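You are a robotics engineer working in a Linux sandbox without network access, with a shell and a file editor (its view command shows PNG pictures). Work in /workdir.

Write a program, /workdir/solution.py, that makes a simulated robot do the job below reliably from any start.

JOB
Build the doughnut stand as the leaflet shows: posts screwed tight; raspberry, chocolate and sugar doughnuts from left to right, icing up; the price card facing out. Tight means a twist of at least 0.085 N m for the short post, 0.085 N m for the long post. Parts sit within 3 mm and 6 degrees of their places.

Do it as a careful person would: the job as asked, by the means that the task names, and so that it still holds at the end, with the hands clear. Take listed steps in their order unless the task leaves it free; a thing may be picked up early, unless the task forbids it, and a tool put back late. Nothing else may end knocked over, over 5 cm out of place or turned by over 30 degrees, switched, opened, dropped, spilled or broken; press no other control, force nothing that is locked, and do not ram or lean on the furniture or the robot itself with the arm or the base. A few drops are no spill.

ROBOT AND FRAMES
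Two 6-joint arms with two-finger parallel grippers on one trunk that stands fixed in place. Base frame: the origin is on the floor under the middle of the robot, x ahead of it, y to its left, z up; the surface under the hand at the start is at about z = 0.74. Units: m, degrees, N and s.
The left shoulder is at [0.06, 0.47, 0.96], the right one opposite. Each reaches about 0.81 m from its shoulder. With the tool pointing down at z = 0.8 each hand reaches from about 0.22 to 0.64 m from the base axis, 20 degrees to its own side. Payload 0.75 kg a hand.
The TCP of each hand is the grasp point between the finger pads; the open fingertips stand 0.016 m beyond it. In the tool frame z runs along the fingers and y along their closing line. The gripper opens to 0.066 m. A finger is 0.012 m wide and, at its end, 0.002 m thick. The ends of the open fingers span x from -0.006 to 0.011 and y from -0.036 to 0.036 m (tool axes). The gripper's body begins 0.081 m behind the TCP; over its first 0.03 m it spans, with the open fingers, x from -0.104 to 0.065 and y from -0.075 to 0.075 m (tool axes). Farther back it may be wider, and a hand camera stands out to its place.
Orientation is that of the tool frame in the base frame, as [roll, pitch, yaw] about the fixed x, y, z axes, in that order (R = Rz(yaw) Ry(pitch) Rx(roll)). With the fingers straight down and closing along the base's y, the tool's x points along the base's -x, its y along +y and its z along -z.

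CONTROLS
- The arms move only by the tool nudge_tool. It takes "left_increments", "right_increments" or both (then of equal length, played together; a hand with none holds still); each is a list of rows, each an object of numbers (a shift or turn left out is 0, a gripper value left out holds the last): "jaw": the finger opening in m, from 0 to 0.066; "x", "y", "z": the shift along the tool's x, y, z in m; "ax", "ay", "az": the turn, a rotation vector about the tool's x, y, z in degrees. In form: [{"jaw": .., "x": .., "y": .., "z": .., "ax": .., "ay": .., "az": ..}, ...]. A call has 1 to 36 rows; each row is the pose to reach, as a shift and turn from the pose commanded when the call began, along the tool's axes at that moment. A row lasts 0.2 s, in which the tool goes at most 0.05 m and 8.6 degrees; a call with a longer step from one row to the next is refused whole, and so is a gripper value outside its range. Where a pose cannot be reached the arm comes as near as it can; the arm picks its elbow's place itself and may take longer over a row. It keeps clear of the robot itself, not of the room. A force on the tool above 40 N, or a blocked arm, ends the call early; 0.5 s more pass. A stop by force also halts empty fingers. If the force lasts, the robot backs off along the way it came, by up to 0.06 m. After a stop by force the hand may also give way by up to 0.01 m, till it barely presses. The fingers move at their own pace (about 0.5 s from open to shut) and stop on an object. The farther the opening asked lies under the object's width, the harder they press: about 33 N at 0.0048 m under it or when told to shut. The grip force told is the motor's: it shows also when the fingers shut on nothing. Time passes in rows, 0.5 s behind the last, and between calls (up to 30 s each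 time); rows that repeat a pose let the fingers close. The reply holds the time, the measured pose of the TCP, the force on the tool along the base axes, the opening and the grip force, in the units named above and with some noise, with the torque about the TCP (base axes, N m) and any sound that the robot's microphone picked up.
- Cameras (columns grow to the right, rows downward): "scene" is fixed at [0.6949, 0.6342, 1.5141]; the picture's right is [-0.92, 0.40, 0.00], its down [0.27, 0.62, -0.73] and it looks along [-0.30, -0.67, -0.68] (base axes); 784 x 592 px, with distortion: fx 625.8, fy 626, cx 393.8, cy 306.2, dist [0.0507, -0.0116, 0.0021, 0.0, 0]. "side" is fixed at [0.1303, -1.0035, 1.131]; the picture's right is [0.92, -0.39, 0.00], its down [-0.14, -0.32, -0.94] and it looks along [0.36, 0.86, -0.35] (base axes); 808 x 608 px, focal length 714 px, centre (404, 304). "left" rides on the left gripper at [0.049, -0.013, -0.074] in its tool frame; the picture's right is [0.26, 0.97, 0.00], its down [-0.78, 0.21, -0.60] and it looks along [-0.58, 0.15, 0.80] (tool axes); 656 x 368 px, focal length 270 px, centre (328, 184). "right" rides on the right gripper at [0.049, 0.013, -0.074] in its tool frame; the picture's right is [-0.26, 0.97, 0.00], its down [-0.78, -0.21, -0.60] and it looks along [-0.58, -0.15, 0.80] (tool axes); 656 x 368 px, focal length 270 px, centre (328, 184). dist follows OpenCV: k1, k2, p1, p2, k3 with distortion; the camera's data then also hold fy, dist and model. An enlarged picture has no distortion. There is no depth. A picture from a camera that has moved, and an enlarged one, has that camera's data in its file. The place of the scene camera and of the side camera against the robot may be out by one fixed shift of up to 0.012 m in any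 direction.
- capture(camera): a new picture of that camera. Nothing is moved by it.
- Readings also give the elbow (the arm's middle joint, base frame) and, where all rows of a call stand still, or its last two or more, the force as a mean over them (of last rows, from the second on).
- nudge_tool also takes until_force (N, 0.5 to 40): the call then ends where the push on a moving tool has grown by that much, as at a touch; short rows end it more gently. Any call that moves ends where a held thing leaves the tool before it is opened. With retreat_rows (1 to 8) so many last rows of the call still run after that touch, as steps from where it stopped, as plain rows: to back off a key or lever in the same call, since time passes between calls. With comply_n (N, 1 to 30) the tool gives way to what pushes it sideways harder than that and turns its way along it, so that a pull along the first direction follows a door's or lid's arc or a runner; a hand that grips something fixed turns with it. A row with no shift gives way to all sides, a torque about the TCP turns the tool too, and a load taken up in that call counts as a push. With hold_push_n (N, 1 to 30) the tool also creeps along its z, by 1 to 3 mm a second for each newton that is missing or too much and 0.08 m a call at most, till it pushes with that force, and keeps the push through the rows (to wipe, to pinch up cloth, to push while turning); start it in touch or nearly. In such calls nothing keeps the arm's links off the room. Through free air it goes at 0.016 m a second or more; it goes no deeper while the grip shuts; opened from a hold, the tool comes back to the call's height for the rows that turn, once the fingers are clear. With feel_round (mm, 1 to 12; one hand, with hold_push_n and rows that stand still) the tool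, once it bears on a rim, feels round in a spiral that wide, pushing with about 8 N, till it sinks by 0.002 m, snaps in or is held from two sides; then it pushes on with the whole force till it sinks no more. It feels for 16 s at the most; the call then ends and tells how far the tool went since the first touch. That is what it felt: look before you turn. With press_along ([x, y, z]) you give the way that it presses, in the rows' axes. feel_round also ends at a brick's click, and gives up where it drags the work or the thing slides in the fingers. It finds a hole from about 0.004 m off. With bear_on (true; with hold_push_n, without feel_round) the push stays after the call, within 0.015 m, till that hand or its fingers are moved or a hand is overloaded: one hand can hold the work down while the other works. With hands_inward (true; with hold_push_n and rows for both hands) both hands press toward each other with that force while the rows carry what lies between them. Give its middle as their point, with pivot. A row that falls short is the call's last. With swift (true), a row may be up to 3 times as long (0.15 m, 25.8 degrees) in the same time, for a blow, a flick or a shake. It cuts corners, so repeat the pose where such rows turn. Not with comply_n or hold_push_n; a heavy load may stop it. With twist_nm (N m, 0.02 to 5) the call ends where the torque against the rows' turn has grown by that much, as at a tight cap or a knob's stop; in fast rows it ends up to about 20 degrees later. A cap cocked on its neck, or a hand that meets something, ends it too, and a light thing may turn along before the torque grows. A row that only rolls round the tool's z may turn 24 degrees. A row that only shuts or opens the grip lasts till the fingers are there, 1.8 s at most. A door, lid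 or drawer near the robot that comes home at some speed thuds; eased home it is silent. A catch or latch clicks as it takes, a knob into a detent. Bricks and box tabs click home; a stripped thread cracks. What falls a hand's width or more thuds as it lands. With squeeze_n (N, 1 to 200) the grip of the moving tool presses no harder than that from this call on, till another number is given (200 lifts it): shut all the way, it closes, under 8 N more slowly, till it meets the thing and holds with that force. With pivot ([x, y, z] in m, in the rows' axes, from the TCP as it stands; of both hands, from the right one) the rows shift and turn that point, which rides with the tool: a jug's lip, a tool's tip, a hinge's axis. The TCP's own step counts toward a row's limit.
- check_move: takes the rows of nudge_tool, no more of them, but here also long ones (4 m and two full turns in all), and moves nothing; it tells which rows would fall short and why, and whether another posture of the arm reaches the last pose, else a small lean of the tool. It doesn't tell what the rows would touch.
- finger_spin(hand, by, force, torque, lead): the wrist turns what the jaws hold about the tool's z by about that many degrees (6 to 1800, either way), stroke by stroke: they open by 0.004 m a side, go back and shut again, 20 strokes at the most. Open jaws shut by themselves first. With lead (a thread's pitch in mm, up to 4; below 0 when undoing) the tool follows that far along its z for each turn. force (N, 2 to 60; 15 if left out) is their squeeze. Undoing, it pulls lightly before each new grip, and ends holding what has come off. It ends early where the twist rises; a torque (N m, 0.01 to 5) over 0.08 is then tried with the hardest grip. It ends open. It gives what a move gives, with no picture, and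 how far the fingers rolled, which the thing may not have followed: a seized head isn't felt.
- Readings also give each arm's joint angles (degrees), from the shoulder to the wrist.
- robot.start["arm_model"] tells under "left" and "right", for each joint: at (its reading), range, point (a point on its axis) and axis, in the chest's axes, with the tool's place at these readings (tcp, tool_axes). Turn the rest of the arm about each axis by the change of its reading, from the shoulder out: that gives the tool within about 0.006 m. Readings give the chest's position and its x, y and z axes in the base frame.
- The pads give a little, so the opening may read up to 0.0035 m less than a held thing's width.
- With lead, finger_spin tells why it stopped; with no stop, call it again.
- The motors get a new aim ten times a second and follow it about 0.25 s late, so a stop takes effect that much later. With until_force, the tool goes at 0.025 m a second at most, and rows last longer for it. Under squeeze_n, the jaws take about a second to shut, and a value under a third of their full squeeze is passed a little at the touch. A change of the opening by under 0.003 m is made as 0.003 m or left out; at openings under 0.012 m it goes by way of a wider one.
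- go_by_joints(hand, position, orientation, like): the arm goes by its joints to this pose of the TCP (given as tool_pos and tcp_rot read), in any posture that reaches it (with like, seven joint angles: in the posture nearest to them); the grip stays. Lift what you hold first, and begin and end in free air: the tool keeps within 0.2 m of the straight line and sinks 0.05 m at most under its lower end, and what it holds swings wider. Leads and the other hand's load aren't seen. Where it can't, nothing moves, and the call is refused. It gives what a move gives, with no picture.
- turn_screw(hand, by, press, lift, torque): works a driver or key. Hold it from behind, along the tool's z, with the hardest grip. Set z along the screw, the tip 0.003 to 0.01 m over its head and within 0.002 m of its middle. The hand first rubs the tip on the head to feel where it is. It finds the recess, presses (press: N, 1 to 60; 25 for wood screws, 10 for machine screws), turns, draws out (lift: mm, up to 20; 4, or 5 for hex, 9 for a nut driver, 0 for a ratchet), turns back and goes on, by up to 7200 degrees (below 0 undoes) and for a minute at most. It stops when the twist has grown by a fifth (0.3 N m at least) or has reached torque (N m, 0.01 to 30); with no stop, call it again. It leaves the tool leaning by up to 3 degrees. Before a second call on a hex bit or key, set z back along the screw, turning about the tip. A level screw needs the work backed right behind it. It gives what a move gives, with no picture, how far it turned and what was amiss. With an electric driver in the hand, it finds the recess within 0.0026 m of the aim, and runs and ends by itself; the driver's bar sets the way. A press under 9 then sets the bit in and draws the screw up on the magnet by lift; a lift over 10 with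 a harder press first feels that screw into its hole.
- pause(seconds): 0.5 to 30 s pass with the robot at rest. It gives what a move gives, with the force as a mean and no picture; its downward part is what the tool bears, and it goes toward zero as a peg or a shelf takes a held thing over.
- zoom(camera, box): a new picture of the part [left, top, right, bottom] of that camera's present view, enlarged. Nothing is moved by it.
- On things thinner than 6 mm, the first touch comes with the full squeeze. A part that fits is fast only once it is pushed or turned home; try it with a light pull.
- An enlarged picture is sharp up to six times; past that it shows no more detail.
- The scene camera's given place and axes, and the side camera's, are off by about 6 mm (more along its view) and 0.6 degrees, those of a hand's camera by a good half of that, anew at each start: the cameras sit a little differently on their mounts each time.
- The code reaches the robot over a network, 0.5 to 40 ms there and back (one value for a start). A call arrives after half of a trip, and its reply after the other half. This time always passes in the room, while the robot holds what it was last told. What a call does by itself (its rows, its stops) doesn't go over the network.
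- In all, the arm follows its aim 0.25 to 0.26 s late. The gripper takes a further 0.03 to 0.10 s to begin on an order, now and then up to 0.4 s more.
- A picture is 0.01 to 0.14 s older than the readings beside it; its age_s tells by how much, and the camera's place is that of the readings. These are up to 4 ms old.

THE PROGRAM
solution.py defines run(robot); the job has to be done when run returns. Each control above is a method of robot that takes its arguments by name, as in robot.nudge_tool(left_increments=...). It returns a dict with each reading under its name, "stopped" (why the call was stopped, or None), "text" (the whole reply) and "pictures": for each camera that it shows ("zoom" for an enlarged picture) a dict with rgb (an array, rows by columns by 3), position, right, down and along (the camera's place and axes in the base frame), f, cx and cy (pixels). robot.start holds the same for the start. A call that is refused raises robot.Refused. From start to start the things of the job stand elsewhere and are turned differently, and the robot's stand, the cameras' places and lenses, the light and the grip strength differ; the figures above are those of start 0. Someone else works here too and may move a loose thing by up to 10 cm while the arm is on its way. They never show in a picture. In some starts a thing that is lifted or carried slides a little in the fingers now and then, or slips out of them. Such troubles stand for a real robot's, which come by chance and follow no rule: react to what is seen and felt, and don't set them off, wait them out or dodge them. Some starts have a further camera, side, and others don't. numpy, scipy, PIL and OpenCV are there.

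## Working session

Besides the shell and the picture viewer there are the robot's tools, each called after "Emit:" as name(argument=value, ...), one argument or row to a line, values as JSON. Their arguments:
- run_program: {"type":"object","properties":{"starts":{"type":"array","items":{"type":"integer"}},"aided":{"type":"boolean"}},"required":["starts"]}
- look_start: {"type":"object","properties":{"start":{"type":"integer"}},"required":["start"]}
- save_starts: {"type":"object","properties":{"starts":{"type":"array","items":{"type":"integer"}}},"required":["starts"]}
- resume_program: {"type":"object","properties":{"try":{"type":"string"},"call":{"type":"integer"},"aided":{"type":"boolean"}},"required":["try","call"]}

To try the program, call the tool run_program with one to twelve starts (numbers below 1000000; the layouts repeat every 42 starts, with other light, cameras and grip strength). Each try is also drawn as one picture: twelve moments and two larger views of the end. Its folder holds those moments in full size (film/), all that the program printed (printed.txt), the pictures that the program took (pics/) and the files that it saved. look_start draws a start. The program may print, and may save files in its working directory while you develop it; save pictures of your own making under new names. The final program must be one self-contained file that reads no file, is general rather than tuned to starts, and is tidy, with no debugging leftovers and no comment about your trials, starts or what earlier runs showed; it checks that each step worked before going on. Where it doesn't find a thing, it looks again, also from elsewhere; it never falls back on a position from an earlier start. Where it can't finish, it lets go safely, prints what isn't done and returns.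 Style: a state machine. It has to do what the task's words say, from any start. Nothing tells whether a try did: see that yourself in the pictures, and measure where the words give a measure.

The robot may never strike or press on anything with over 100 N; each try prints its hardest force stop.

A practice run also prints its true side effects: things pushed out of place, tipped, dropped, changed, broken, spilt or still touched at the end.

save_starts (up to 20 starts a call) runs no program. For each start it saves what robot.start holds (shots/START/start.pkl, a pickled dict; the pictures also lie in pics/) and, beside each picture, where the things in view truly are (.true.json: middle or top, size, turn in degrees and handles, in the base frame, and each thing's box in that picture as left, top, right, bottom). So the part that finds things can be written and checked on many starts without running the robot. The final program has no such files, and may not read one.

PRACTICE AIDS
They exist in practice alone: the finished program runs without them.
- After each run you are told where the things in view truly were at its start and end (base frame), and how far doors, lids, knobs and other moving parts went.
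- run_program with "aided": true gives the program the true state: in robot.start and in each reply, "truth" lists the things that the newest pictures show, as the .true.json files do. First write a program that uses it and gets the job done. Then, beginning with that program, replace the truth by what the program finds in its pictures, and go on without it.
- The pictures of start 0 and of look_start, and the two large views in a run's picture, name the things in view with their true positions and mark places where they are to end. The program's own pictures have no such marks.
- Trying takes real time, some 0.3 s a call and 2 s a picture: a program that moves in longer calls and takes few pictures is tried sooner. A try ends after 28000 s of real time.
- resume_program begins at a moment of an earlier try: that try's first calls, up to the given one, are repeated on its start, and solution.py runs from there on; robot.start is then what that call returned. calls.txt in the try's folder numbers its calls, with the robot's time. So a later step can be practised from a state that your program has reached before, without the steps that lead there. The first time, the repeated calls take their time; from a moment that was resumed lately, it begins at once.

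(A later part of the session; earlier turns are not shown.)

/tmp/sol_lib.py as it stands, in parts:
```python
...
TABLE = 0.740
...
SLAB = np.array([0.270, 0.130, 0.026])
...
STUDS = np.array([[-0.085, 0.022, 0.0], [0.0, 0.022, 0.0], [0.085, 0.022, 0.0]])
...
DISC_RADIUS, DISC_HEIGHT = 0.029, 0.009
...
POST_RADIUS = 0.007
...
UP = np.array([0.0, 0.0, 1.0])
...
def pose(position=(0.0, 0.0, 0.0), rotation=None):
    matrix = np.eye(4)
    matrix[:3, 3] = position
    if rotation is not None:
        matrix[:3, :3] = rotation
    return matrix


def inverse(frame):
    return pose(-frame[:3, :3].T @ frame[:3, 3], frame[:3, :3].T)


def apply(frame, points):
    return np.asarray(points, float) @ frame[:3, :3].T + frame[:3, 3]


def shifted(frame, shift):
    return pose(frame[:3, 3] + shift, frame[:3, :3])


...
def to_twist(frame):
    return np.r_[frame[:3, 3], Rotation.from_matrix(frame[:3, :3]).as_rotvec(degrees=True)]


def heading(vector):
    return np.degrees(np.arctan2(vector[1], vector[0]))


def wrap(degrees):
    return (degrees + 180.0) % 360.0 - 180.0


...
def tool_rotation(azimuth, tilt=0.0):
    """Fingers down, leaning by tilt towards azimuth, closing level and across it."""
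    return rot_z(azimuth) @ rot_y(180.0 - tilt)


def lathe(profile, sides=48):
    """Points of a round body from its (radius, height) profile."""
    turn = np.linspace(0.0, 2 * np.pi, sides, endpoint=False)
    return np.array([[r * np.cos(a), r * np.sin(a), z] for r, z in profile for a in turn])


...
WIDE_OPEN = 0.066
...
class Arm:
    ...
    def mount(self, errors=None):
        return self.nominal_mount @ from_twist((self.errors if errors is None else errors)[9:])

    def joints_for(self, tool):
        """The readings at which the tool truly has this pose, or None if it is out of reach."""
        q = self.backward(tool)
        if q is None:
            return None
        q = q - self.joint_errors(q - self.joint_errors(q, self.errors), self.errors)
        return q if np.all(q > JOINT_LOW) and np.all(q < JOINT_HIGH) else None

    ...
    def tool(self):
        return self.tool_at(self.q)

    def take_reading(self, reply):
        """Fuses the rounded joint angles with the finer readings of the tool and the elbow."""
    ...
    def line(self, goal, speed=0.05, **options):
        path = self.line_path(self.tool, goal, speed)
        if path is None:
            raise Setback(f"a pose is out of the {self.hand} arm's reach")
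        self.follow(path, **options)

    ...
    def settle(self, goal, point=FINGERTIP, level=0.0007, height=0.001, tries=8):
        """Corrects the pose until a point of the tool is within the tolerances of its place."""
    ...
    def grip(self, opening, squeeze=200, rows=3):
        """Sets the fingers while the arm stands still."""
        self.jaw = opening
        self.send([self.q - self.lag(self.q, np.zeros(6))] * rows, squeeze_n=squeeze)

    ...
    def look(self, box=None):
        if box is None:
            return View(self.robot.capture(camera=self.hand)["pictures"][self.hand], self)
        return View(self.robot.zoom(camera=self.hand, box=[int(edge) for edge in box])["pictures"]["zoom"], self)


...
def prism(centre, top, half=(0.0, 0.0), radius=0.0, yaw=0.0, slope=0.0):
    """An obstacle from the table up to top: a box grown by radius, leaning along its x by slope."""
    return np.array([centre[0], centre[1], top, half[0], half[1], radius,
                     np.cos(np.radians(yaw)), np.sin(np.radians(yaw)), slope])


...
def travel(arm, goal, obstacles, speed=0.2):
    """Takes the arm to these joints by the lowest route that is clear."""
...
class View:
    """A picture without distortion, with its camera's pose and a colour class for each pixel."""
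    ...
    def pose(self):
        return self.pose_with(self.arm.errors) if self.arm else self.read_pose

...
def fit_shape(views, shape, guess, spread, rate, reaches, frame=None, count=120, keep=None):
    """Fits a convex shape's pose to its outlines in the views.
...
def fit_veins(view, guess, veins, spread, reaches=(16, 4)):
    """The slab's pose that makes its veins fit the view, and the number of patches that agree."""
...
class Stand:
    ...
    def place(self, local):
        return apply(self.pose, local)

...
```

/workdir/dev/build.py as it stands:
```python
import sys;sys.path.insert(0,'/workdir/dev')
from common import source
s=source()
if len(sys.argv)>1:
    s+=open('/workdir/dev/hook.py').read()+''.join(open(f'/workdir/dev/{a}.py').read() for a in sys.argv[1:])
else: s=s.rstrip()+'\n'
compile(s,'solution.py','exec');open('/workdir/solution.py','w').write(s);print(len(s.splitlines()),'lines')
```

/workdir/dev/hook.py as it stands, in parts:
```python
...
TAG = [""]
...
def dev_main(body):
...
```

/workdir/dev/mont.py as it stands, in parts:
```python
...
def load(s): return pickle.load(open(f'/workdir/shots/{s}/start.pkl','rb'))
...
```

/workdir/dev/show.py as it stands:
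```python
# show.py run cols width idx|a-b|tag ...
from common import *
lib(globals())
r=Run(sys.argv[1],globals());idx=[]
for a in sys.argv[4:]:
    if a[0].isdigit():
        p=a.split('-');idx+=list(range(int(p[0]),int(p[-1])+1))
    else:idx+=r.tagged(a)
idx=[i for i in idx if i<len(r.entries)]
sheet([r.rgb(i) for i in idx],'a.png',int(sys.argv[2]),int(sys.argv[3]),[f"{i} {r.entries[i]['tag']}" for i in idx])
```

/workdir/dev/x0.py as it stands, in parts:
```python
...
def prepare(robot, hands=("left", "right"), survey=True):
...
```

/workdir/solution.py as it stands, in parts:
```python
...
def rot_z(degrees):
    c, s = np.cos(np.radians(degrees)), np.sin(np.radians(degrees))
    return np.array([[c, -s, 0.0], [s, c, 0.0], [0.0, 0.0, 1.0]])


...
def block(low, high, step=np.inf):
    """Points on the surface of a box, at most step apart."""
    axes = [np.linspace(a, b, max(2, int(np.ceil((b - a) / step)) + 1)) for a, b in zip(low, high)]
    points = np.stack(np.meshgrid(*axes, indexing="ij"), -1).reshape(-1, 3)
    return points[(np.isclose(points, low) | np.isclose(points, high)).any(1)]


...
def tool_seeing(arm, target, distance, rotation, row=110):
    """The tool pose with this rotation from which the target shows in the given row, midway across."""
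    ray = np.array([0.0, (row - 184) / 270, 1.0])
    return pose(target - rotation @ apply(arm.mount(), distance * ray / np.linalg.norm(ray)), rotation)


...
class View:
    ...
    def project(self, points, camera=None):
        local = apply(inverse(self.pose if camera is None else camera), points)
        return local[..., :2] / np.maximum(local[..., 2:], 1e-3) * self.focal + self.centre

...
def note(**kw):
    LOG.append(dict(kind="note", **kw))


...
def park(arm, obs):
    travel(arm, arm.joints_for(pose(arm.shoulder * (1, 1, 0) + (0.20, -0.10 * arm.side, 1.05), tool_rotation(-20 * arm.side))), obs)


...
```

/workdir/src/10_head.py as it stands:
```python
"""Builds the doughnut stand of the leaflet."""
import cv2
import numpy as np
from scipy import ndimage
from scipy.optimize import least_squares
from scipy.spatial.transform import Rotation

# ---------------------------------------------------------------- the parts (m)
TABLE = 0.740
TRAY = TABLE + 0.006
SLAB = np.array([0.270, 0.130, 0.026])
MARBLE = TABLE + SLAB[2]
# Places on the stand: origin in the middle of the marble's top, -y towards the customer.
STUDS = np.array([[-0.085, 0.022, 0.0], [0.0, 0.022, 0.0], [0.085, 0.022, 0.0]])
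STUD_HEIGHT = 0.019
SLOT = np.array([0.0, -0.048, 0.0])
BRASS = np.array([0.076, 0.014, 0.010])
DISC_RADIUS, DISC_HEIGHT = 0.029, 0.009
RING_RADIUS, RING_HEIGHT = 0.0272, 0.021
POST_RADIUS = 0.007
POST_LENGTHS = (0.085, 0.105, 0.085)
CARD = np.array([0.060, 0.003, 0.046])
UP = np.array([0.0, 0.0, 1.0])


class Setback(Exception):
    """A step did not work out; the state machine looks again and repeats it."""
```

View /workdir/out/a.png

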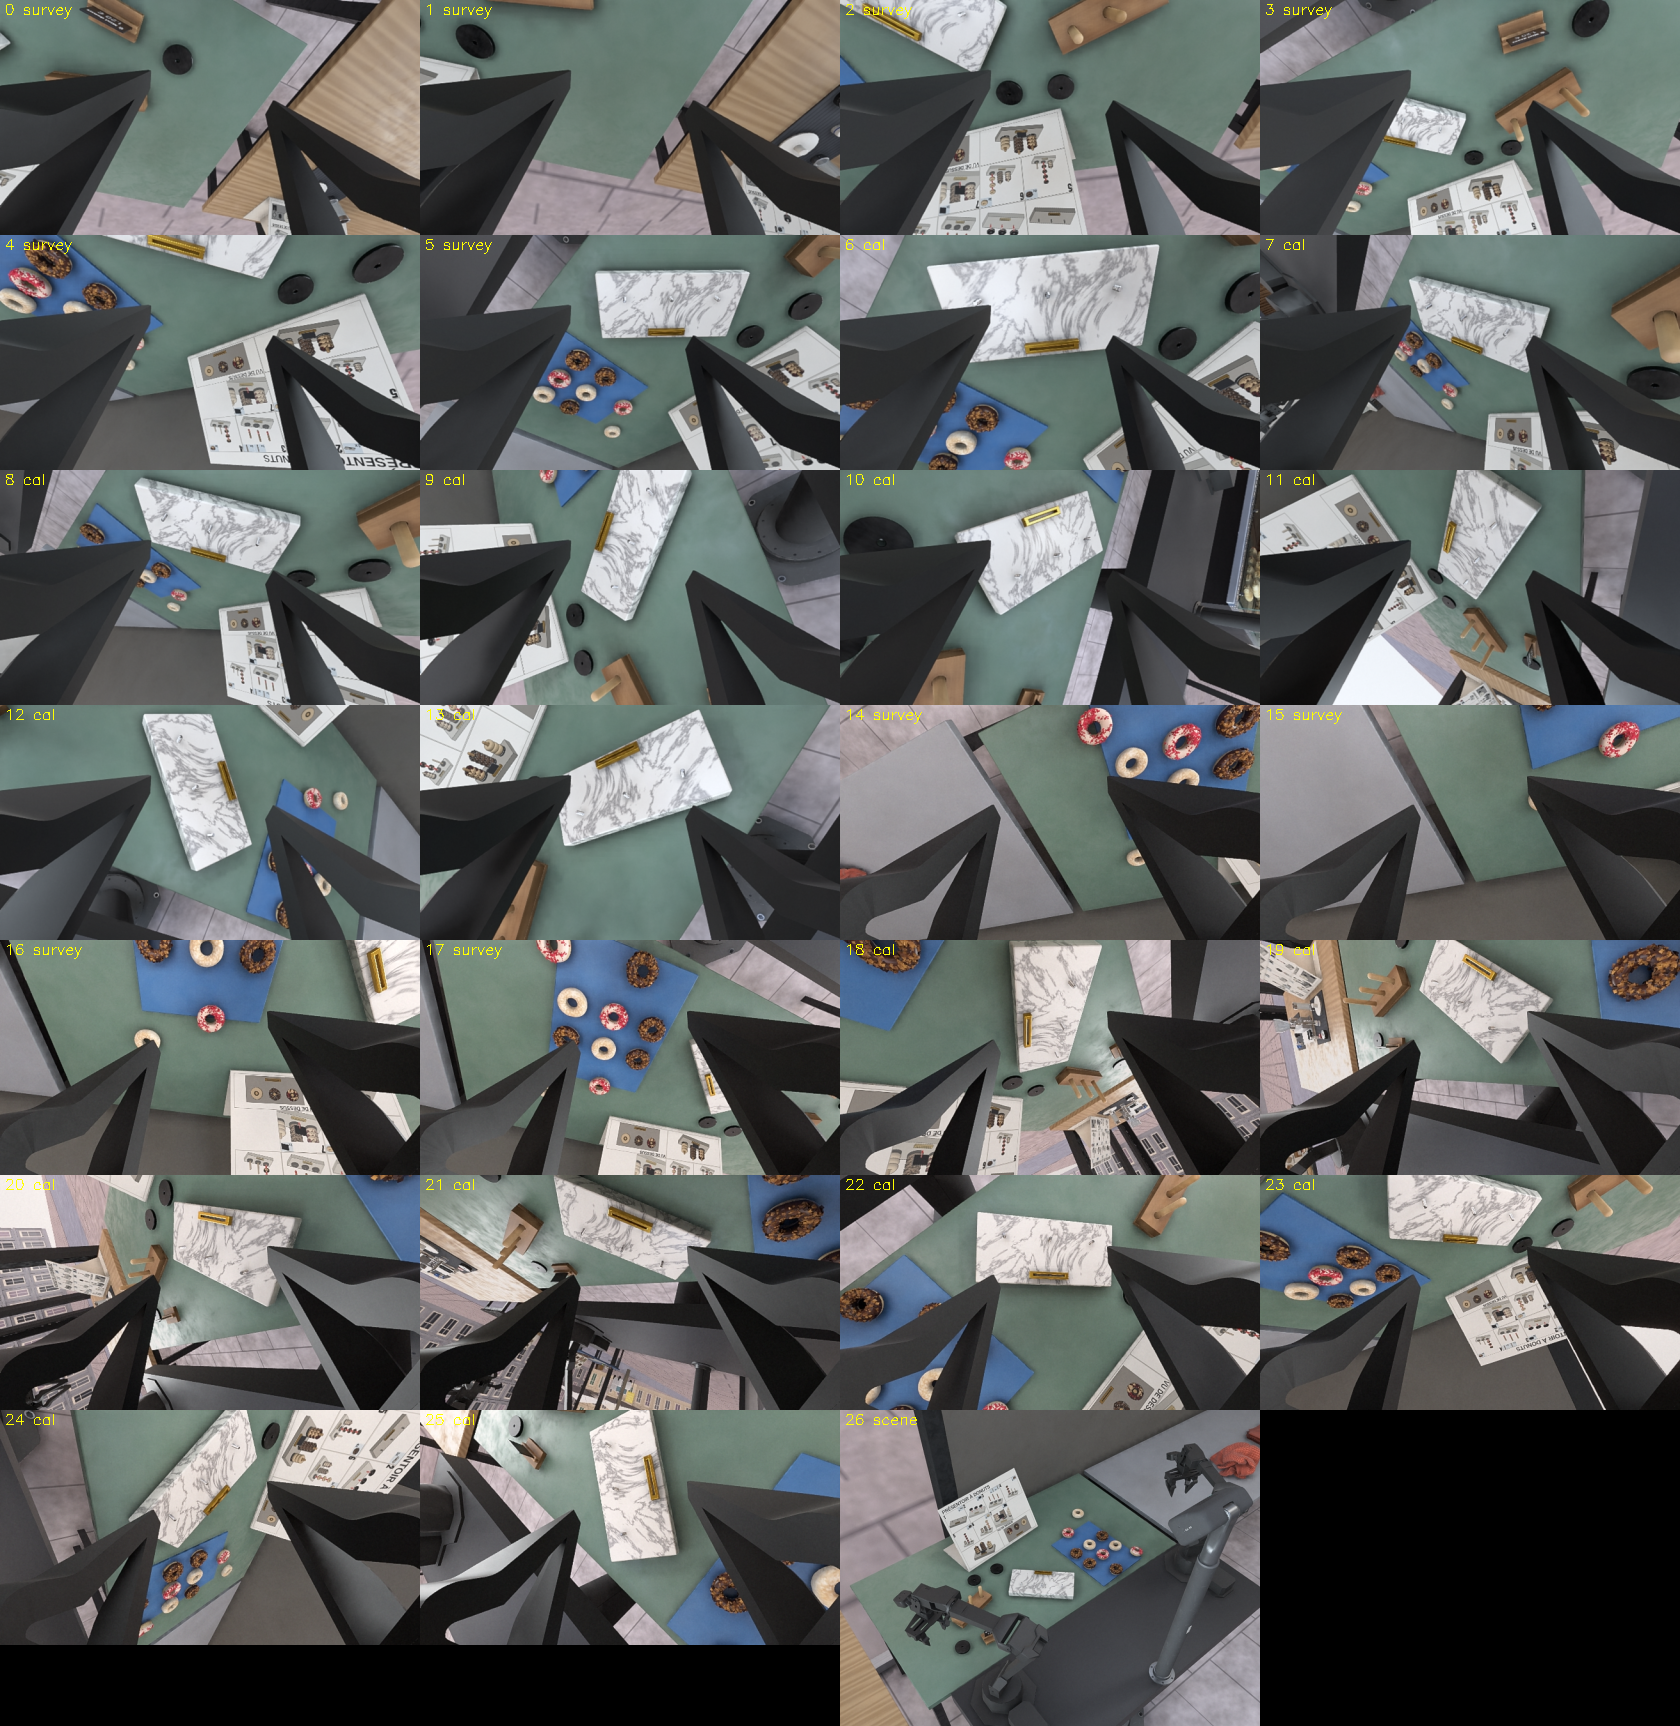

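```bash
cd /workdir && cat > dev/x2.py <<'E'
DISC_SHAPE = lathe([(DISC_RADIUS - 0.0006, 0), (DISC_RADIUS, 0.0006), (DISC_RADIUS, DISC_HEIGHT - 0.0006), (DISC_RADIUS - 0.0006, DISC_HEIGHT)])
def post_shape(L):
    return lathe([(POST_RADIUS, 0), (POST_RADIUS, L - 0.007)] + [(POST_RADIUS * np.cos(a), L - 0.007 + 0.007 * np.sin(a)) for a in np.radians([20, 40, 60, 80])], 32)
def rate_disc(v): return v.dark, 1 - v.dark
def rate_post(v): return v.warm, np.ones_like(v.warm)
def mm(T): return to_twist(T) * [1e3, 1e3, 1e3, 1, 1, 1]
def truth(robot, name): return [t for t in robot.start["truth"] if name in t["name"]]
def state(a, tag): print(tag, "tool", a.tool[:3, 3] * 1e3, "open %.4f" % a.opening, "F", a.reply[a.hand + "_force"], a.reply[a.hand + "_grip_force"], a.reply["stopped"], a.reply.get("sound", ""))
def spy(robot, P, w=0.08, cam="scene"):
    pic = robot.start["pictures"][cam]; X = np.array([pic["right"], pic["down"], pic["along"]]) @ (P - np.array(pic["position"]))
    u = X[:2] / X[2] * pic["f"] + [pic["cx"], pic["cy"]]; w = w / X[2] * pic["f"]
    try: View(robot.zoom(camera=cam, box=[u[0] - w * 1.33, u[1] - w, u[0] + w * 1.33, u[1] + w])["pictures"]["zoom"])
    except robot.Refused as e: print(e)
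def track(a, stand, v):
    P, k = fit_veins(v, stand.pose, stand.veins, (0.01, 0.01, 0.003, 0.01, 0.01, 3), (16, 4))
    print("track", k, mm(inverse(stand.pose) @ P))
    return P
def row_rotation(a, stand, P):
    yaw = heading(stand.pose[:3, 0]); b = heading(P - a.shoulder)
    return tool_rotation(min((yaw, yaw + 180), key=lambda y: abs(wrap(y - b))))


def do_disc(robot, L, stand, centre, k, obs):
    TAG[0] = "disc"
    D = pose((*centre[:2], TABLE)); rot = tool_rotation(heading(D[:3, 3] - L.shoulder))
    L.grip(WIDE_OPEN)
    travel(L, L.joints_for(pose(D[:3, 3] + 0.075 * UP, rot)), obs)
    D2, s = fit_shape([L.look()], DISC_SHAPE, D, (0.02, 0.02, 0.0003, .1, .1, .01), rate_disc, (0.012, 0.004, 0.0015))
    print("disc", mm(inverse(D) @ D2), s); D = D2
    G = pose(D[:3, 3] + 0.018 * UP, rot)
    L.line(shifted(G, 0.03 * UP)); L.line(shifted(G, 0.008 * UP), 0.03); L.line(G, 0.01); print(L.settle(G), mm(inverse(G) @ L.tool))
    L.grip(0.0, 15, rows=6); state(L, "grip"); held = inverse(L.tool) @ D
    L.line(shifted(L.tool, 0.07 * UP))
    h2, s = fit_shape([L.look()], DISC_SHAPE, held, (0.004, 0.004, 0.003, 4, 4, .01), rate_disc, (0.004, 0.0015, 0.001), frame=lambda v: L.mount())
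    print("held", held[:3, 3] * 1e3, h2[:3, 3] * 1e3, h2[:3, 2], s); held = h2
    P = stand.place(STUDS[k]); rot = row_rotation(L, stand, P)
    goal = lambda P, h: pose(P + h * UP - rot @ held[:3, 3], rot)
    travel(L, L.joints_for(goal(P, 0.05)), obs)
    v = L.look(); P = apply(track(L, stand, v), STUDS[k])
    h2, s = fit_shape([v], DISC_SHAPE, held, (0.004, 0.004, 0.003, 4, 4, .01), rate_disc, (0.004, 0.0015, 0.001), frame=lambda v: L.mount())
    print("held", h2[:3, 3] * 1e3, h2[:3, 2], s); held = h2
    L.line(goal(P, 0.032)); L.line(goal(P, 0.023), 0.015); print(L.settle(goal(P, 0.023), level=0.0005), mm(inverse(goal(P, 0.023)) @ L.tool))
    for h in (0.018, 0.013, 0.008, 0.003, 0.0005):
        L.line(goal(P, h), 0.01, learn=False); print(h, mm(inverse(goal(P, h)) @ L.tool)[:3], L.reply["left_force"])
    v = L.look(); track(L, stand, v)
    L.grip(WIDE_OPEN); L.line(shifted(L.tool, 0.06 * UP)); v = L.look(); B = track(L, stand, v)
    D = pose(apply(B, STUDS[k]))
    D2, s = fit_shape([v], DISC_SHAPE, D, (0.005, 0.005, 0.005, 3, 3, .01), rate_disc, (0.005, 0.002, 0.001)); print("seated", mm(inverse(D) @ D2), s)


def do_post(robot, L, stand, centre, length, k, obs):
    TAG[0] = "post"
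    S = post_shape(length)
    D = pose((*centre[:2], 0.748)); rot = tool_rotation(heading(D[:3, 3] - L.shoulder) + 30)
    L.grip(WIDE_OPEN)
    travel(L, L.joints_for(pose(D[:3, 3] + (length + 0.05) * UP + 0.05 * rot[:, 0], rot)), obs); v1 = L.look()
    travel(L, L.joints_for(pose(D[:3, 3] + (length + 0.04) * UP, rot)), obs); v2 = L.look()
    D2, s = fit_shape([v1, v2], S, D, (0.01, 0.01, 0.003, 3, 3, .01), rate_post, (0.006, 0.003, 0.0015), keep=lambda p: p[:, 2] > 0.03)
    print("post", mm(inverse(D) @ D2), s); D = D2
    G = pose(apply(D, (0, 0, length - 0.008)), rot)
    L.grip(0.04)
    L.line(shifted(G, 0.01 * UP), 0.03); L.line(G, 0.01); print(L.settle(G), mm(inverse(G) @ L.tool))
    L.grip(0.0, 25, rows=6); state(L, "grip"); held = inverse(L.tool) @ D
    L.line(shifted(L.tool, 0.035 * UP), 0.03); L.line(shifted(L.tool, 0.04 * UP))
    spy(robot, L.tool[:3, 3])
    P = stand.place(STUDS[k]); rot = row_rotation(L, stand, P)
    goal = lambda P, h: pose(P + h * UP - rot @ held[:3, 3], rot)
    travel(L, L.joints_for(goal(P, 0.05)), obs + [prism(centre, 0.95, radius=0.1)][:0])
    v = L.look(); P = apply(track(L, stand, v), STUDS[k])
    h2, s = fit_shape([v], S, held, (0.004, 0.004, 0.002, 4, 4, .01), rate_post, (0.004, 0.0015, 0.001), frame=lambda v: L.mount())
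    print("held", held[:3, 3] * 1e3, h2[:3, 3] * 1e3, h2[:3, 2], s); held = h2
    L.line(goal(P, 0.032)); L.line(goal(P, 0.023), 0.015); print(L.settle(goal(P, 0.023), level=0.0005), mm(inverse(goal(P, 0.023)) @ L.tool))
    L.look()
    for h in (0.020, 0.017, 0.014, 0.011):
        L.line(goal(P, h), 0.01, learn=False); print(h, mm(inverse(goal(P, h)) @ L.tool)[:3], L.reply["left_force"])
    L.look(); spy(robot, P + 0.04 * UP)
    for i in range(4):
        r = robot.finger_spin(hand="left", by=720, lead=1.0, torque=0.13, force=20); L.take_reading(r); L.command = None
        print(r["text"][-420:] if i == 0 else "", {k: v for k, v in r.items() if not k.startswith(("left", "right", "chest", "text", "pict", "truth"))}); state(L, "spun"); print(mm(inverse(goal(P, 0.009)) @ L.tool))
        L.look()
        if r["stopped"]: break
    spy(robot, P + 0.04 * UP)
    L.grip(WIDE_OPEN); L.line(shifted(L.tool, 0.06 * UP)); L.look()


def body(robot):
    L, R, stand = prepare(robot, ("left",), survey=False)
    obs = [prism((0.49, 0.337), 0.86, (0.085, 0.03), yaw=-73), prism((0.334, 0.344), 0.80, radius=0.04), prism((0.61 + 0.5, 0), 1.05, (0.5, 1), slope=0.3), prism(stand.pose[:3, 3], 0.786, SLAB[:2] / 2, yaw=heading(stand.pose[:3, 0]))]
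    do_disc(robot, L, stand, (0.362, 0.461), 2, obs)
    do_post(robot, L, stand, (0.49, 0.337), 0.085, 2, obs)


run = dev_main(body)
E
python3 dev/build.py x0 x2
```

```text
1025 lines
```

Emit:
run_program(
  starts=[21],
  aided=true,
)

```text
start 21: the program ran to its end; ended at 331 s after 90 calls; force stops 0; side effects: none; picture: runs/009_start21/film.png
truly, at the start (base frame, m): marble stand base middle [0.414, 0.036, 0.762], turned 47.0 degrees; price card middle [0.334, 0.344, 0.775], turned -95.0 degrees; slate disc middle [0.362, 0.461, 0.744], turned -149.0 degrees; mini raspberry doughnut middle [0.38, -0.286, 0.756], turned 94.0 degrees; mini raspberry doughnut middle [0.585, -0.253, 0.756], turned 114.0 degrees; mini raspberry doughnut middle [0.3, -0.419, 0.756], turned -170.0 degrees; slate disc middle [0.62, 0.248, 0.744], turned -28.0 degrees; mini chocolate doughnut middle [0.279, -0.269, 0.756], turned 67.0 degrees; mini chocolate doughnut middle [0.459, -0.195, 0.756], turned 2.0 degrees; mini chocolate doughnut middle [0.47, -0.365, 0.756], turned 69.0 degrees; mini chocolate doughnut middle [0.374, -0.201, 0.756], turned 136.0 degrees; slate disc middle [0.614, 0.134, 0.744], turned -12.0 degrees; mini sugar doughnut middle [0.385, -0.371, 0.756], turned -157.0 degrees; mini sugar doughnut middle [0.667, -0.386, 0.75], turned 16.0 degrees; mini sugar doughnut middle [0.465, -0.28, 0.756], turned -23.0 degrees; short post middle [0.49, 0.337, 0.79], turned -73.0 degrees
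truly, at the end (base frame, m): marble stand base middle [0.413, 0.037, 0.762], turned 48.0 degrees; price card middle [0.334, 0.344, 0.775], turned -95.0 degrees; slate disc middle [0.454, 0.114, 0.772], turned -96.0 degrees; mini raspberry doughnut middle [0.38, -0.286, 0.756], turned 94.0 degrees; mini raspberry doughnut middle [0.585, -0.253, 0.756], turned 114.0 degrees; mini raspberry doughnut middle [0.3, -0.419, 0.756], turned -170.0 degrees; slate disc middle [0.62, 0.248, 0.744], turned -28.0 degrees; mini chocolate doughnut middle [0.279, -0.269, 0.756], turned 67.0 degrees; mini chocolate doughnut middle [0.459, -0.195, 0.756], turned 2.0 degrees; mini chocolate doughnut middle [0.47, -0.365, 0.756], turned 69.0 degrees; mini chocolate doughnut middle [0.374, -0.201, 0.756], turned 136.0 degrees; slate disc middle [0.614, 0.134, 0.744], turned -12.0 degrees; mini sugar doughnut middle [0.385, -0.371, 0.756], turned -157.0 degrees; mini sugar doughnut middle [0.667, -0.386, 0.75], turned 16.0 degrees; mini sugar doughnut middle [0.465, -0.28, 0.756], turned -23.0 degrees; short post middle [0.454, 0.114, 0.819], turned -39.0 degrees
0.95 -3.61  7.53] [0.22 0.03 0.03] [416.44  37.69] 47.72970891892615
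disc [ 0.31  2.4  -2.01 -0.02  0.06  0.  ] 0.8416666666666667
True [-0.28  0.14 -0.56 -0.02  0.02  0.16]
grip tool [361.57 464.14 756.56] open 0.0573 F [-0.3, 0.7, -0.1] 14.0 None 
held [-0.87 -0.77 18.57] [-0.52  0.39 19.08] [-0.07  0.02 -1.  ] 0.9895833333333334
track 12 [ 0.33 -0.01  0.12 -0.   -0.    0.14]
held [-0.38  0.45 18.76] [-0.09  0.03 -1.  ] 0.9895833333333334
False [-0.55 -0.24  0.02  0.1  -0.06 -0.14]
0.018 [-0.43 -0.11  0.73] [0.2, -1.0, 1.2]
0.013 [-0.52  0.49  0.23] [-6.8, 5.2, 1.7]
0.008 [-0.76  0.55  0.53] [0.3, -0.4, 2.4]
0.003 [-0.75  0.62  0.41] [0.6, 0.2, 0.4]
0.0005 [-0.23  0.56 -0.45] [-7.5, 7.2, 3.4]
track 9 [ 0.21  0.21  0.31  0.   -0.    0.03]
track 18 [ 0.08 -0.13  0.91  0.   -0.    0.07]
seated [ 0.34 -0.11 -0.66 -4.14  1.51 -0.  ] 1.0
post [ 0.34  2.27  0.09 -0.39  0.78 -0.  ] 0.9795918367346939
True [ 0.02  0.16 -0.54 -0.05 -0.02  0.06]
grip tool [491.33 339.81 825.01] open 0.0128 F [-0.1, -0.4, 0.1] 21.4 None 
track 25 [ 0.21 -0.19  0.61 -0.   -0.   -0.02]
held [ 0.86 -0.41 76.93] [ 0.21 -0.49 77.85] [-0.    0.01 -1.  ] 0.9866666666666667
True [ 0.3   0.19  0.95  0.   -0.11 -0.01]
0.02 [ 0.83 -0.36  0.14] [0.5, -0.6, 1.5]
0.017 [-0.72  0.29  1.95] [1.0, -1.4, 1.1]
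0.014 [ 0.47  0.72 -0.38] [5.8, -4.9, -1.0]
0.011 [ 0.36  0.45 -3.18] [0.0, 0.7, 8.9]
ght_tcp_rot: [180.0, -0.4, 160.2]
right_force: [0.0, 0.2, 0.1]
right_mean force: [-0.16, 0.16, 0.01]
right_torque: [-0.02, -0.02, 0.0]
right_opening: 0.066
right_grip_force: 0.0
right_joint angles: [-26.7, -25.9, 0.0, 117.4, -0.1, 89.0, -7.0]
right_elbow: [-0.0091, -0.4351, 1.256]
chest position: [0.0001, -0.0001, 0.9602]
chest axes: [[1.0, 0.0, 0.0], [0.0, 1.0, 0.0], [0.0, 0.0, 1.0]]
fingers rolled: 533.0
strokes: 9 {'stopped': None, 't': 173.5, 'fingers rolled': 533.0, 'strokes': 9}
spun tool [457.5  114.78 858.2 ] open 0.0219 F [2.9, -1.7, 0.4] 0.1 None 
[   0.77   -0.8    -4.73    0.04   -0.76 -121.75]
 {'stopped': None, 't': 238.6, 'fingers rolled': 480.0, 'strokes': 8}
spun tool [455.76 116.5  856.36] open 0.0218 F [-3.3, 1.7, -0.9] 0.0 None 
[   0.67    1.64   -2.9    -0.11   -1.14 -124.3 ]
 {'stopped': 'the twist at the wrist rose to the torque asked for', 't': 326.9, 'fingers rolled': 471.0, 'strokes': 10}
spun tool [455.43 116.46 862.09] open 0.0417 F [0.8, -0.1, -0.3] 0.0 the twist at the wrist rose to the torque asked for 
[  0.92   1.86  -8.63  -1.29   1.09 110.64]
calls 90 t 330.9 views 27 cpu 10
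```

```bash
cd /workdir/dev && python3 show.py 009 4 420 10-26; cat ../runs/009_start21/calls.txt | tail -14
```

```text
77 113.5 s nudge_tool
78 113.5 s capture
79 113.6 s zoom
80 173.5 s finger_spin
81 173.5 s capture
82 238.6 s finger_spin
83 238.6 s capture
84 326.9 s finger_spin
85 327.0 s capture
86 327.0 s zoom
87 327.9 s go_by_joints
88 329.2 s nudge_tool
89 330.9 s nudge_tool
90 330.9 s capture
```

View /workdir/out/a.png

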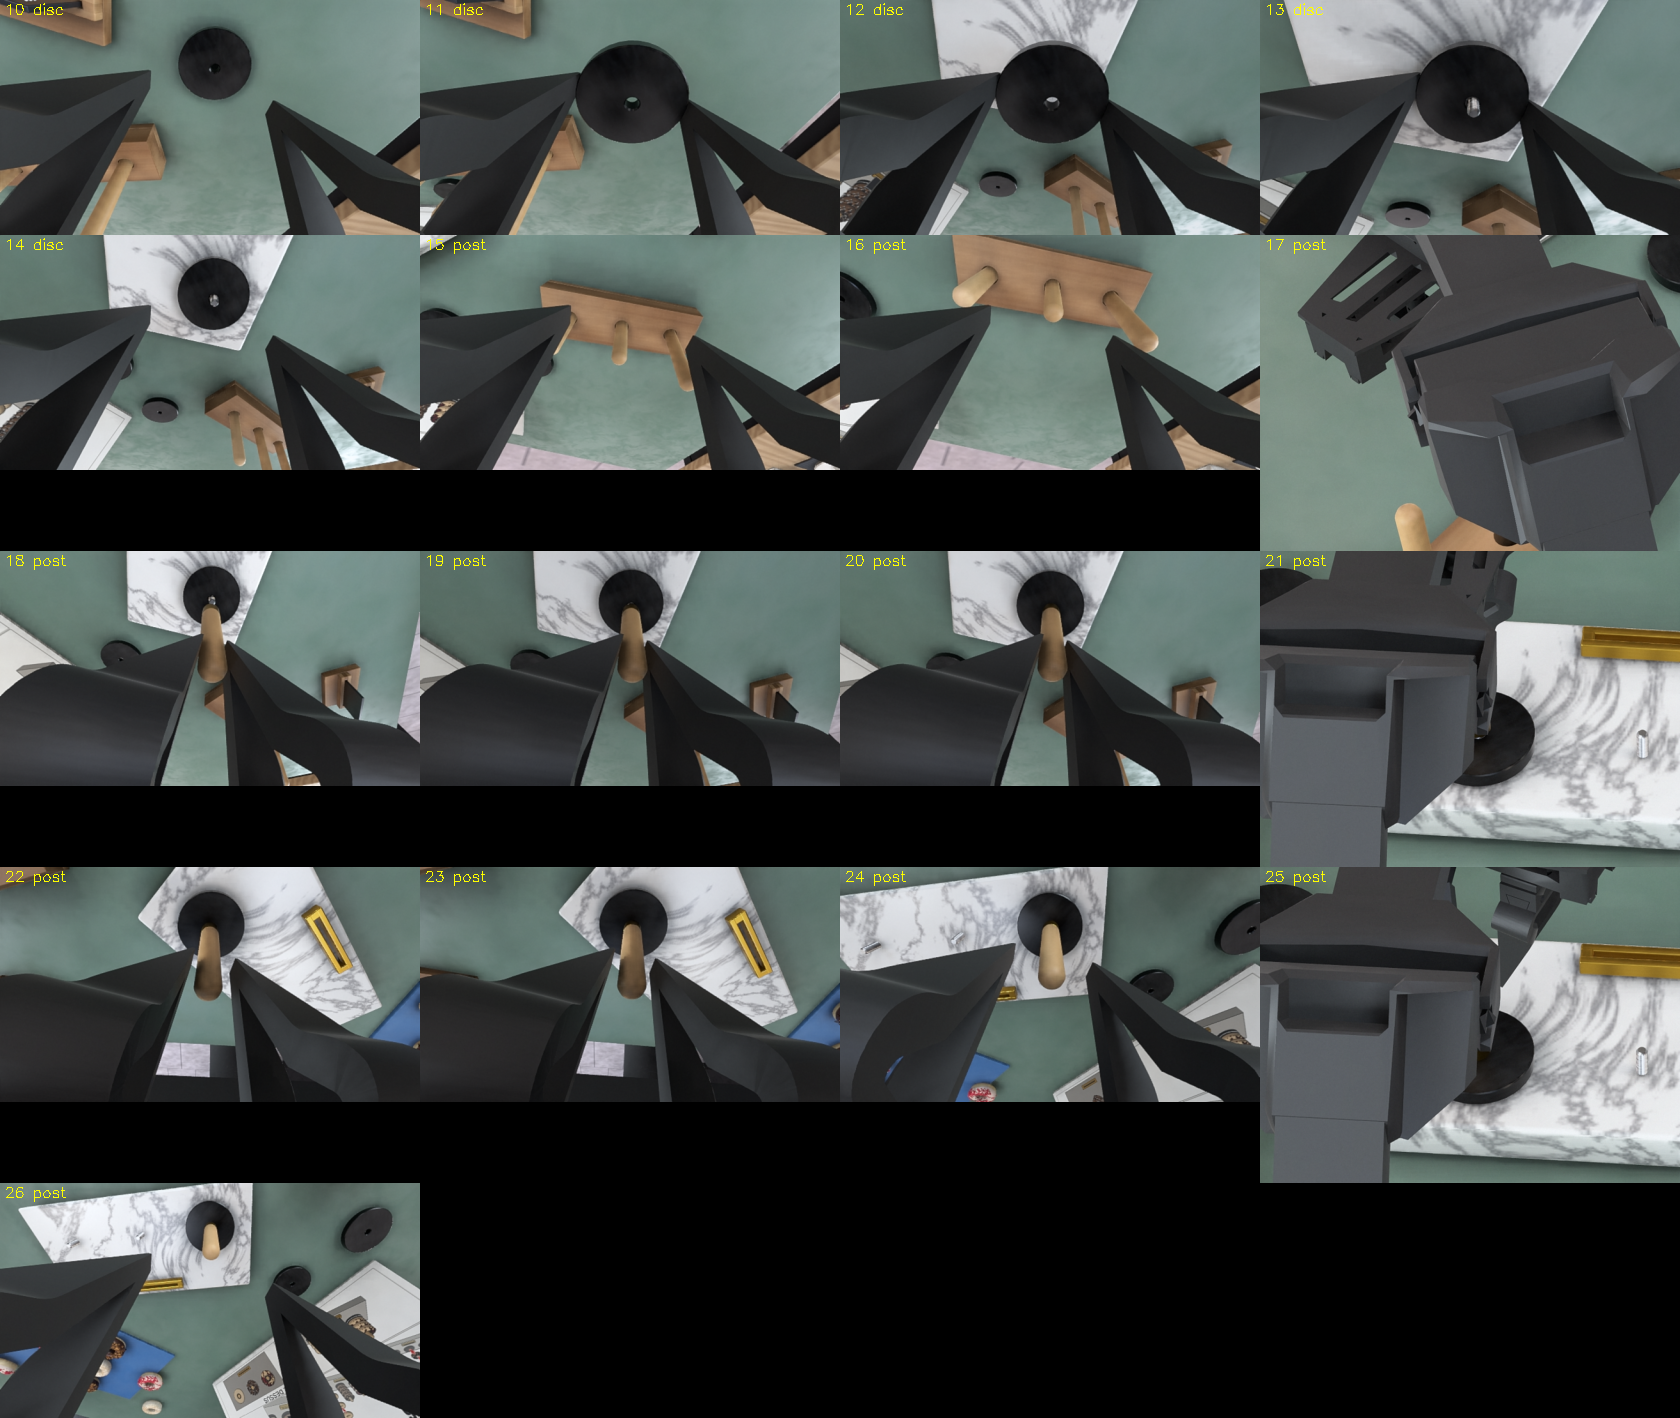

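```bash
cd /workdir
sed -i 's/^SLAB = np.array(\[0.270, 0.130, 0.026\])/SLAB = np.array([0.270, 0.130, 0.025])/; s/^MARBLE = TABLE + SLAB\[2\]/MARBLE = TABLE + 0.028/; s/^STUD_HEIGHT = 0.019/STUD_HEIGHT = 0.017/' src/10_head.py
python3 - <<'E'
import pickle
s=pickle.load(open('/workdir/shots/21/start.pkl','rb'))
m=s['arm_model']['left']
print([ (j['range']) for j in m['joints']] if isinstance(m,dict) and 'joints' in m else m)
E
python3 - <<'E'
s=open('/workdir/dev/x2.py').read()
open('/workdir/dev/x2.py','w').write(s[:s.index('def body(robot):')])
s=open('/workdir/dev/x2.py').read()
s=s.replace("def do_post(robot, L, stand, centre, length, k, obs):","def do_post(robot, L, stand, centre, length, k, obs, loose=False, torque=0.13):")
s=s.replace("    for i in range(4):\n","""    if loose:
        L.line(goal(P, 0.014), 0.01, learn=False); T = L.tool
        L.grip(0.05); L.look(); L.line(shifted(T, 0.05 * UP)); v1 = L.look(); robot.pause(seconds=3)
        L.line(shifted(T, 0.05 * UP) @ pose(rotation=rot_z(80))); v2 = L.look()
        D = pose(P + 0.014 * UP)
        D2, s = fit_shape([v1, v2], S, D, (0.002, 0.002, 0.003, 8, 8, .01), rate_post, (0.01, 0.005, 0.003, 0.0015)); print("loose", mm(inverse(D) @ D2), s)
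        L.line(shifted(T, 0.03 * UP)); L.line(T, 0.02); L.settle(T); L.grip(0.0, 15, rows=6)
    for i in range(5):
""").replace("torque=0.13, force=20","torque=torque, force=20").replace('r["text"][-420:] if i == 0 else "", ','')
open('/workdir/dev/x2.py','w').write(s)
E
cat > dev/x3.py <<'E'
RING_SHAPE = lathe([(RING_RADIUS - 0.0095 + 0.0095 * np.cos(a), 0.0105 + 0.0105 * np.sin(a)) for a in np.radians(np.arange(-90, 91, 15))])
def rate_ring(v):
    g = np.maximum(v.table, v.tray); return 1 - g, g
def zoom_on(a, v, pts, pad=1.3):
    px = v.project(pts); c = (px.max(0) + px.min(0)) / 2; w = max(np.ptp(px[:, 0]), np.ptp(px[:, 1]) * 656 / 368) * pad / 2
    return a.look([c[0] - w, c[1] - w * 368 / 656, c[0] + w, c[1] + w * 368 / 656])


def pick_ring(a, centre, z, tilt, obs, sq=3):
    D = pose((*centre[:2], z)); rot = tool_rotation(heading(D[:3, 3] - a.shoulder), tilt); off = 0.0105 * UP - rot @ np.array([0.0015, 0, 0.009])
    a.grip(WIDE_OPEN)
    travel(a, a.joints_for(pose(D[:3, 3] + off - 0.06 * rot[:, 2], rot)), obs)
    D2, s = fit_shape([a.look()], RING_SHAPE, D, (0.02, 0.02, 0.001, 1, 1, .01), rate_ring, (0.012, 0.004, 0.002))
    print("ring", mm(inverse(D) @ D2), s); D = D2
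    G = pose(D[:3, 3] + off, rot)
    a.line(shifted(G, -0.03 * rot[:, 2])); a.line(shifted(G, -0.008 * rot[:, 2]), 0.03); a.line(G, 0.01); print(a.settle(G, level=0.001), mm(inverse(G) @ a.tool))
    a.grip(0.0, sq, rows=3); state(a, "grip"); a.grip(0.0, sq, rows=6); state(a, "grip"); held = inverse(a.tool) @ D
    a.line(shifted(a.tool, 0.06 * UP)); state(a, "lifted")
    h2, s = fit_shape([a.look()], RING_SHAPE, held, (0.004, 0.004, 0.003, 4, 4, .01), rate_ring, (0.004, 0.002, 0.0015), frame=lambda v: a.mount())
    print("held", mm(inverse(held) @ h2), s); a.load = apply(h2, RING_SHAPE[::8])
    return h2


def body(robot):
    L, R, stand = prepare(robot, survey=False)
    obs = [prism((0.49, 0.337), 0.86, (0.085, 0.03), yaw=-73), prism((0.334, 0.344), 0.80, radius=0.04), prism((0.61 + 0.5, 0), 1.05, (0.5, 1), slope=0.3), prism(stand.pose[:3, 3], 0.786, SLAB[:2] / 2, yaw=heading(stand.pose[:3, 0]))]
    do_disc(robot, L, stand, (0.362, 0.461), 1, obs)
    do_post(robot, L, stand, (0.49, 0.337), 0.085, 1, obs, loose=True, torque=0.3)
    obs.append(prism(stand.place(STUDS[1]), 0.865, radius=0.008))
    spot = np.array([0.30, 0.17, TABLE])
    for n, (c, tilt) in enumerate((((0.585, -0.253), 35), ((0.385, -0.371), 35))):
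        park(L, obs)
        TAG[0] = "ring"
        held = pick_ring(R, c, TRAY, tilt, obs)
        rot = tool_rotation(heading(spot - R.shoulder), tilt); G = pose(spot - rot @ held[:3, 3], rot)
        travel(R, R.joints_for(shifted(G, 0.04 * UP)), obs); R.look(); R.line(shifted(G, 0.008 * UP), 0.03); R.line(shifted(G, 0.001 * UP), 0.01); print(mm(inverse(G) @ R.tool)); state(R, "down")
        R.grip(WIDE_OPEN, 3, rows=3); state(R, "open"); R.load = None; R.line(shifted(R.tool, -0.06 * rot[:, 2])); R.look(); park(R, obs)
        held = pick_ring(L, spot, TABLE, 0, obs)
        P = stand.place(STUDS[1]); rot = row_rotation(L, stand, P)
        goal = lambda P, h: pose(P + h * UP - rot @ held[:3, 3], rot)
        travel(L, L.joints_for(goal(P, 0.115)), obs); v = L.look(); P = apply(track(L, stand, v), STUDS[1])
        L.line(goal(P, 0.098), 0.02); L.settle(goal(P, 0.098)); L.look()
        for h in (0.085, 0.07, 0.05, 0.031) + ((0.011,) if n == 0 else ()):
            L.line(goal(P, h), 0.025, learn=False); print(h, mm(inverse(goal(P, h)) @ L.tool)[:3], L.reply["left_force"], L.opening)
        L.look(); L.grip(WIDE_OPEN, 3); L.load = None; L.line(goal(P, 0.12)); L.look()
    TAG[0] = "card"
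    C = pose((0.334, 0.346, 0.752), rot_z(-95)); S = block((-0.03, -0.0015, 0), (0.03, 0.0015, 0.046)); views = []
    for az, tilt in ((-5, 20), (-95 - 60, 10), (-95, 0)):
        q = L.joints_for(tool_seeing(L, C[:3, 3] + 0.03 * UP, 0.17, tool_rotation(az, tilt)))
        if q is not None:
            travel(L, q, obs); views.append(L.look()); zoom_on(L, views[-1], apply(C, S), 2)
    C2, s = fit_shape(views, S, C, (0.01, 0.01, 0.002, 4, 1, 5), rate_disc, (0.008, 0.004, 0.002, 0.001), keep=lambda p: p[:, 2] > 0.012); print("card", mm(inverse(C) @ C2), s); C = C2
    rot = tool_rotation(heading(C[:3, 0])); G = pose(apply(C, (0, 0, 0.046)), rot) @ pose((-0.0015, 0, 0))
    L.grip(0.025); L.line(shifted(G, 0.03 * UP)); L.line(G, 0.02); L.settle(G); L.grip(0.0, 20, rows=6); state(L, "card"); held = inverse(L.tool) @ C
    L.line(shifted(L.tool, 0.02 * UP), 0.02); L.line(shifted(L.tool, 0.04 * UP)); v = L.look(); zoom_on(L, v, apply(L.tool @ held, S))
    h2, s = fit_shape([v], S, held, (0.003, 0.001, 0.002, 1, 4, 1), rate_disc, (0.003, 0.002, 0.001), frame=lambda v: L.mount()); print("held", mm(held), mm(inverse(held) @ h2), s)
    rot = tool_rotation(heading(stand.pose[:3, 0])); P = stand.place(SLOT)
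    goal = lambda P, h: pose(P + h * UP - rot @ held[:3, 3], rot)
    q = L.joints_for(goal(P, 0.03)); print(q)
    note(what="card", held=held, stand=stand.pose)
    if q is not None:
        travel(L, q, obs); L.look()


run = dev_main(body)
E
python3 dev/build.py x0 x2 x3
```

```text
{'at': [52.28, 18.67, 0.0, 75.84, -0.01, 86.87, 52.04], 'range': [[-175.0, 175.0], [-104.0, 70.0], [0.0, 0.0], [2.0, 178.0], [-175.0, 175.0], [-105.0, 126.0], [-175.0, 175.0]], 'point': [[0.06, 0.47, -0.048], [0.06, 0.47, 0.0], [0.06, 0.47, 0.0], [0.1533, 0.3494, 0.2651], [0.2753, 0.1917, 0.2494], [0.3363, 0.1128, 0.2416], [0.3347, 0.1149, 0.1368]], 'axis': [[0.0, 0.0, -1.0], [0.791, 0.6119, 0.0], [0.0, 0.0, 0.0], [0.791, 0.6119, 0.0], [-0.61, 0.7885, 0.0786], [0.791, 0.6118, 0.0002], [0.0146, -0.0192, 0.9997]], 'slides': [False, False, False, False, False, False, False], 'tcp': [0.3334, 0.1167, 0.0419], 'tool_axes': [[-0.9999, 0.0033, 0.0139], [0.0035, 0.9998, 0.0192], [-0.0139, 0.0192, -0.9997]]}
1089 lines
```

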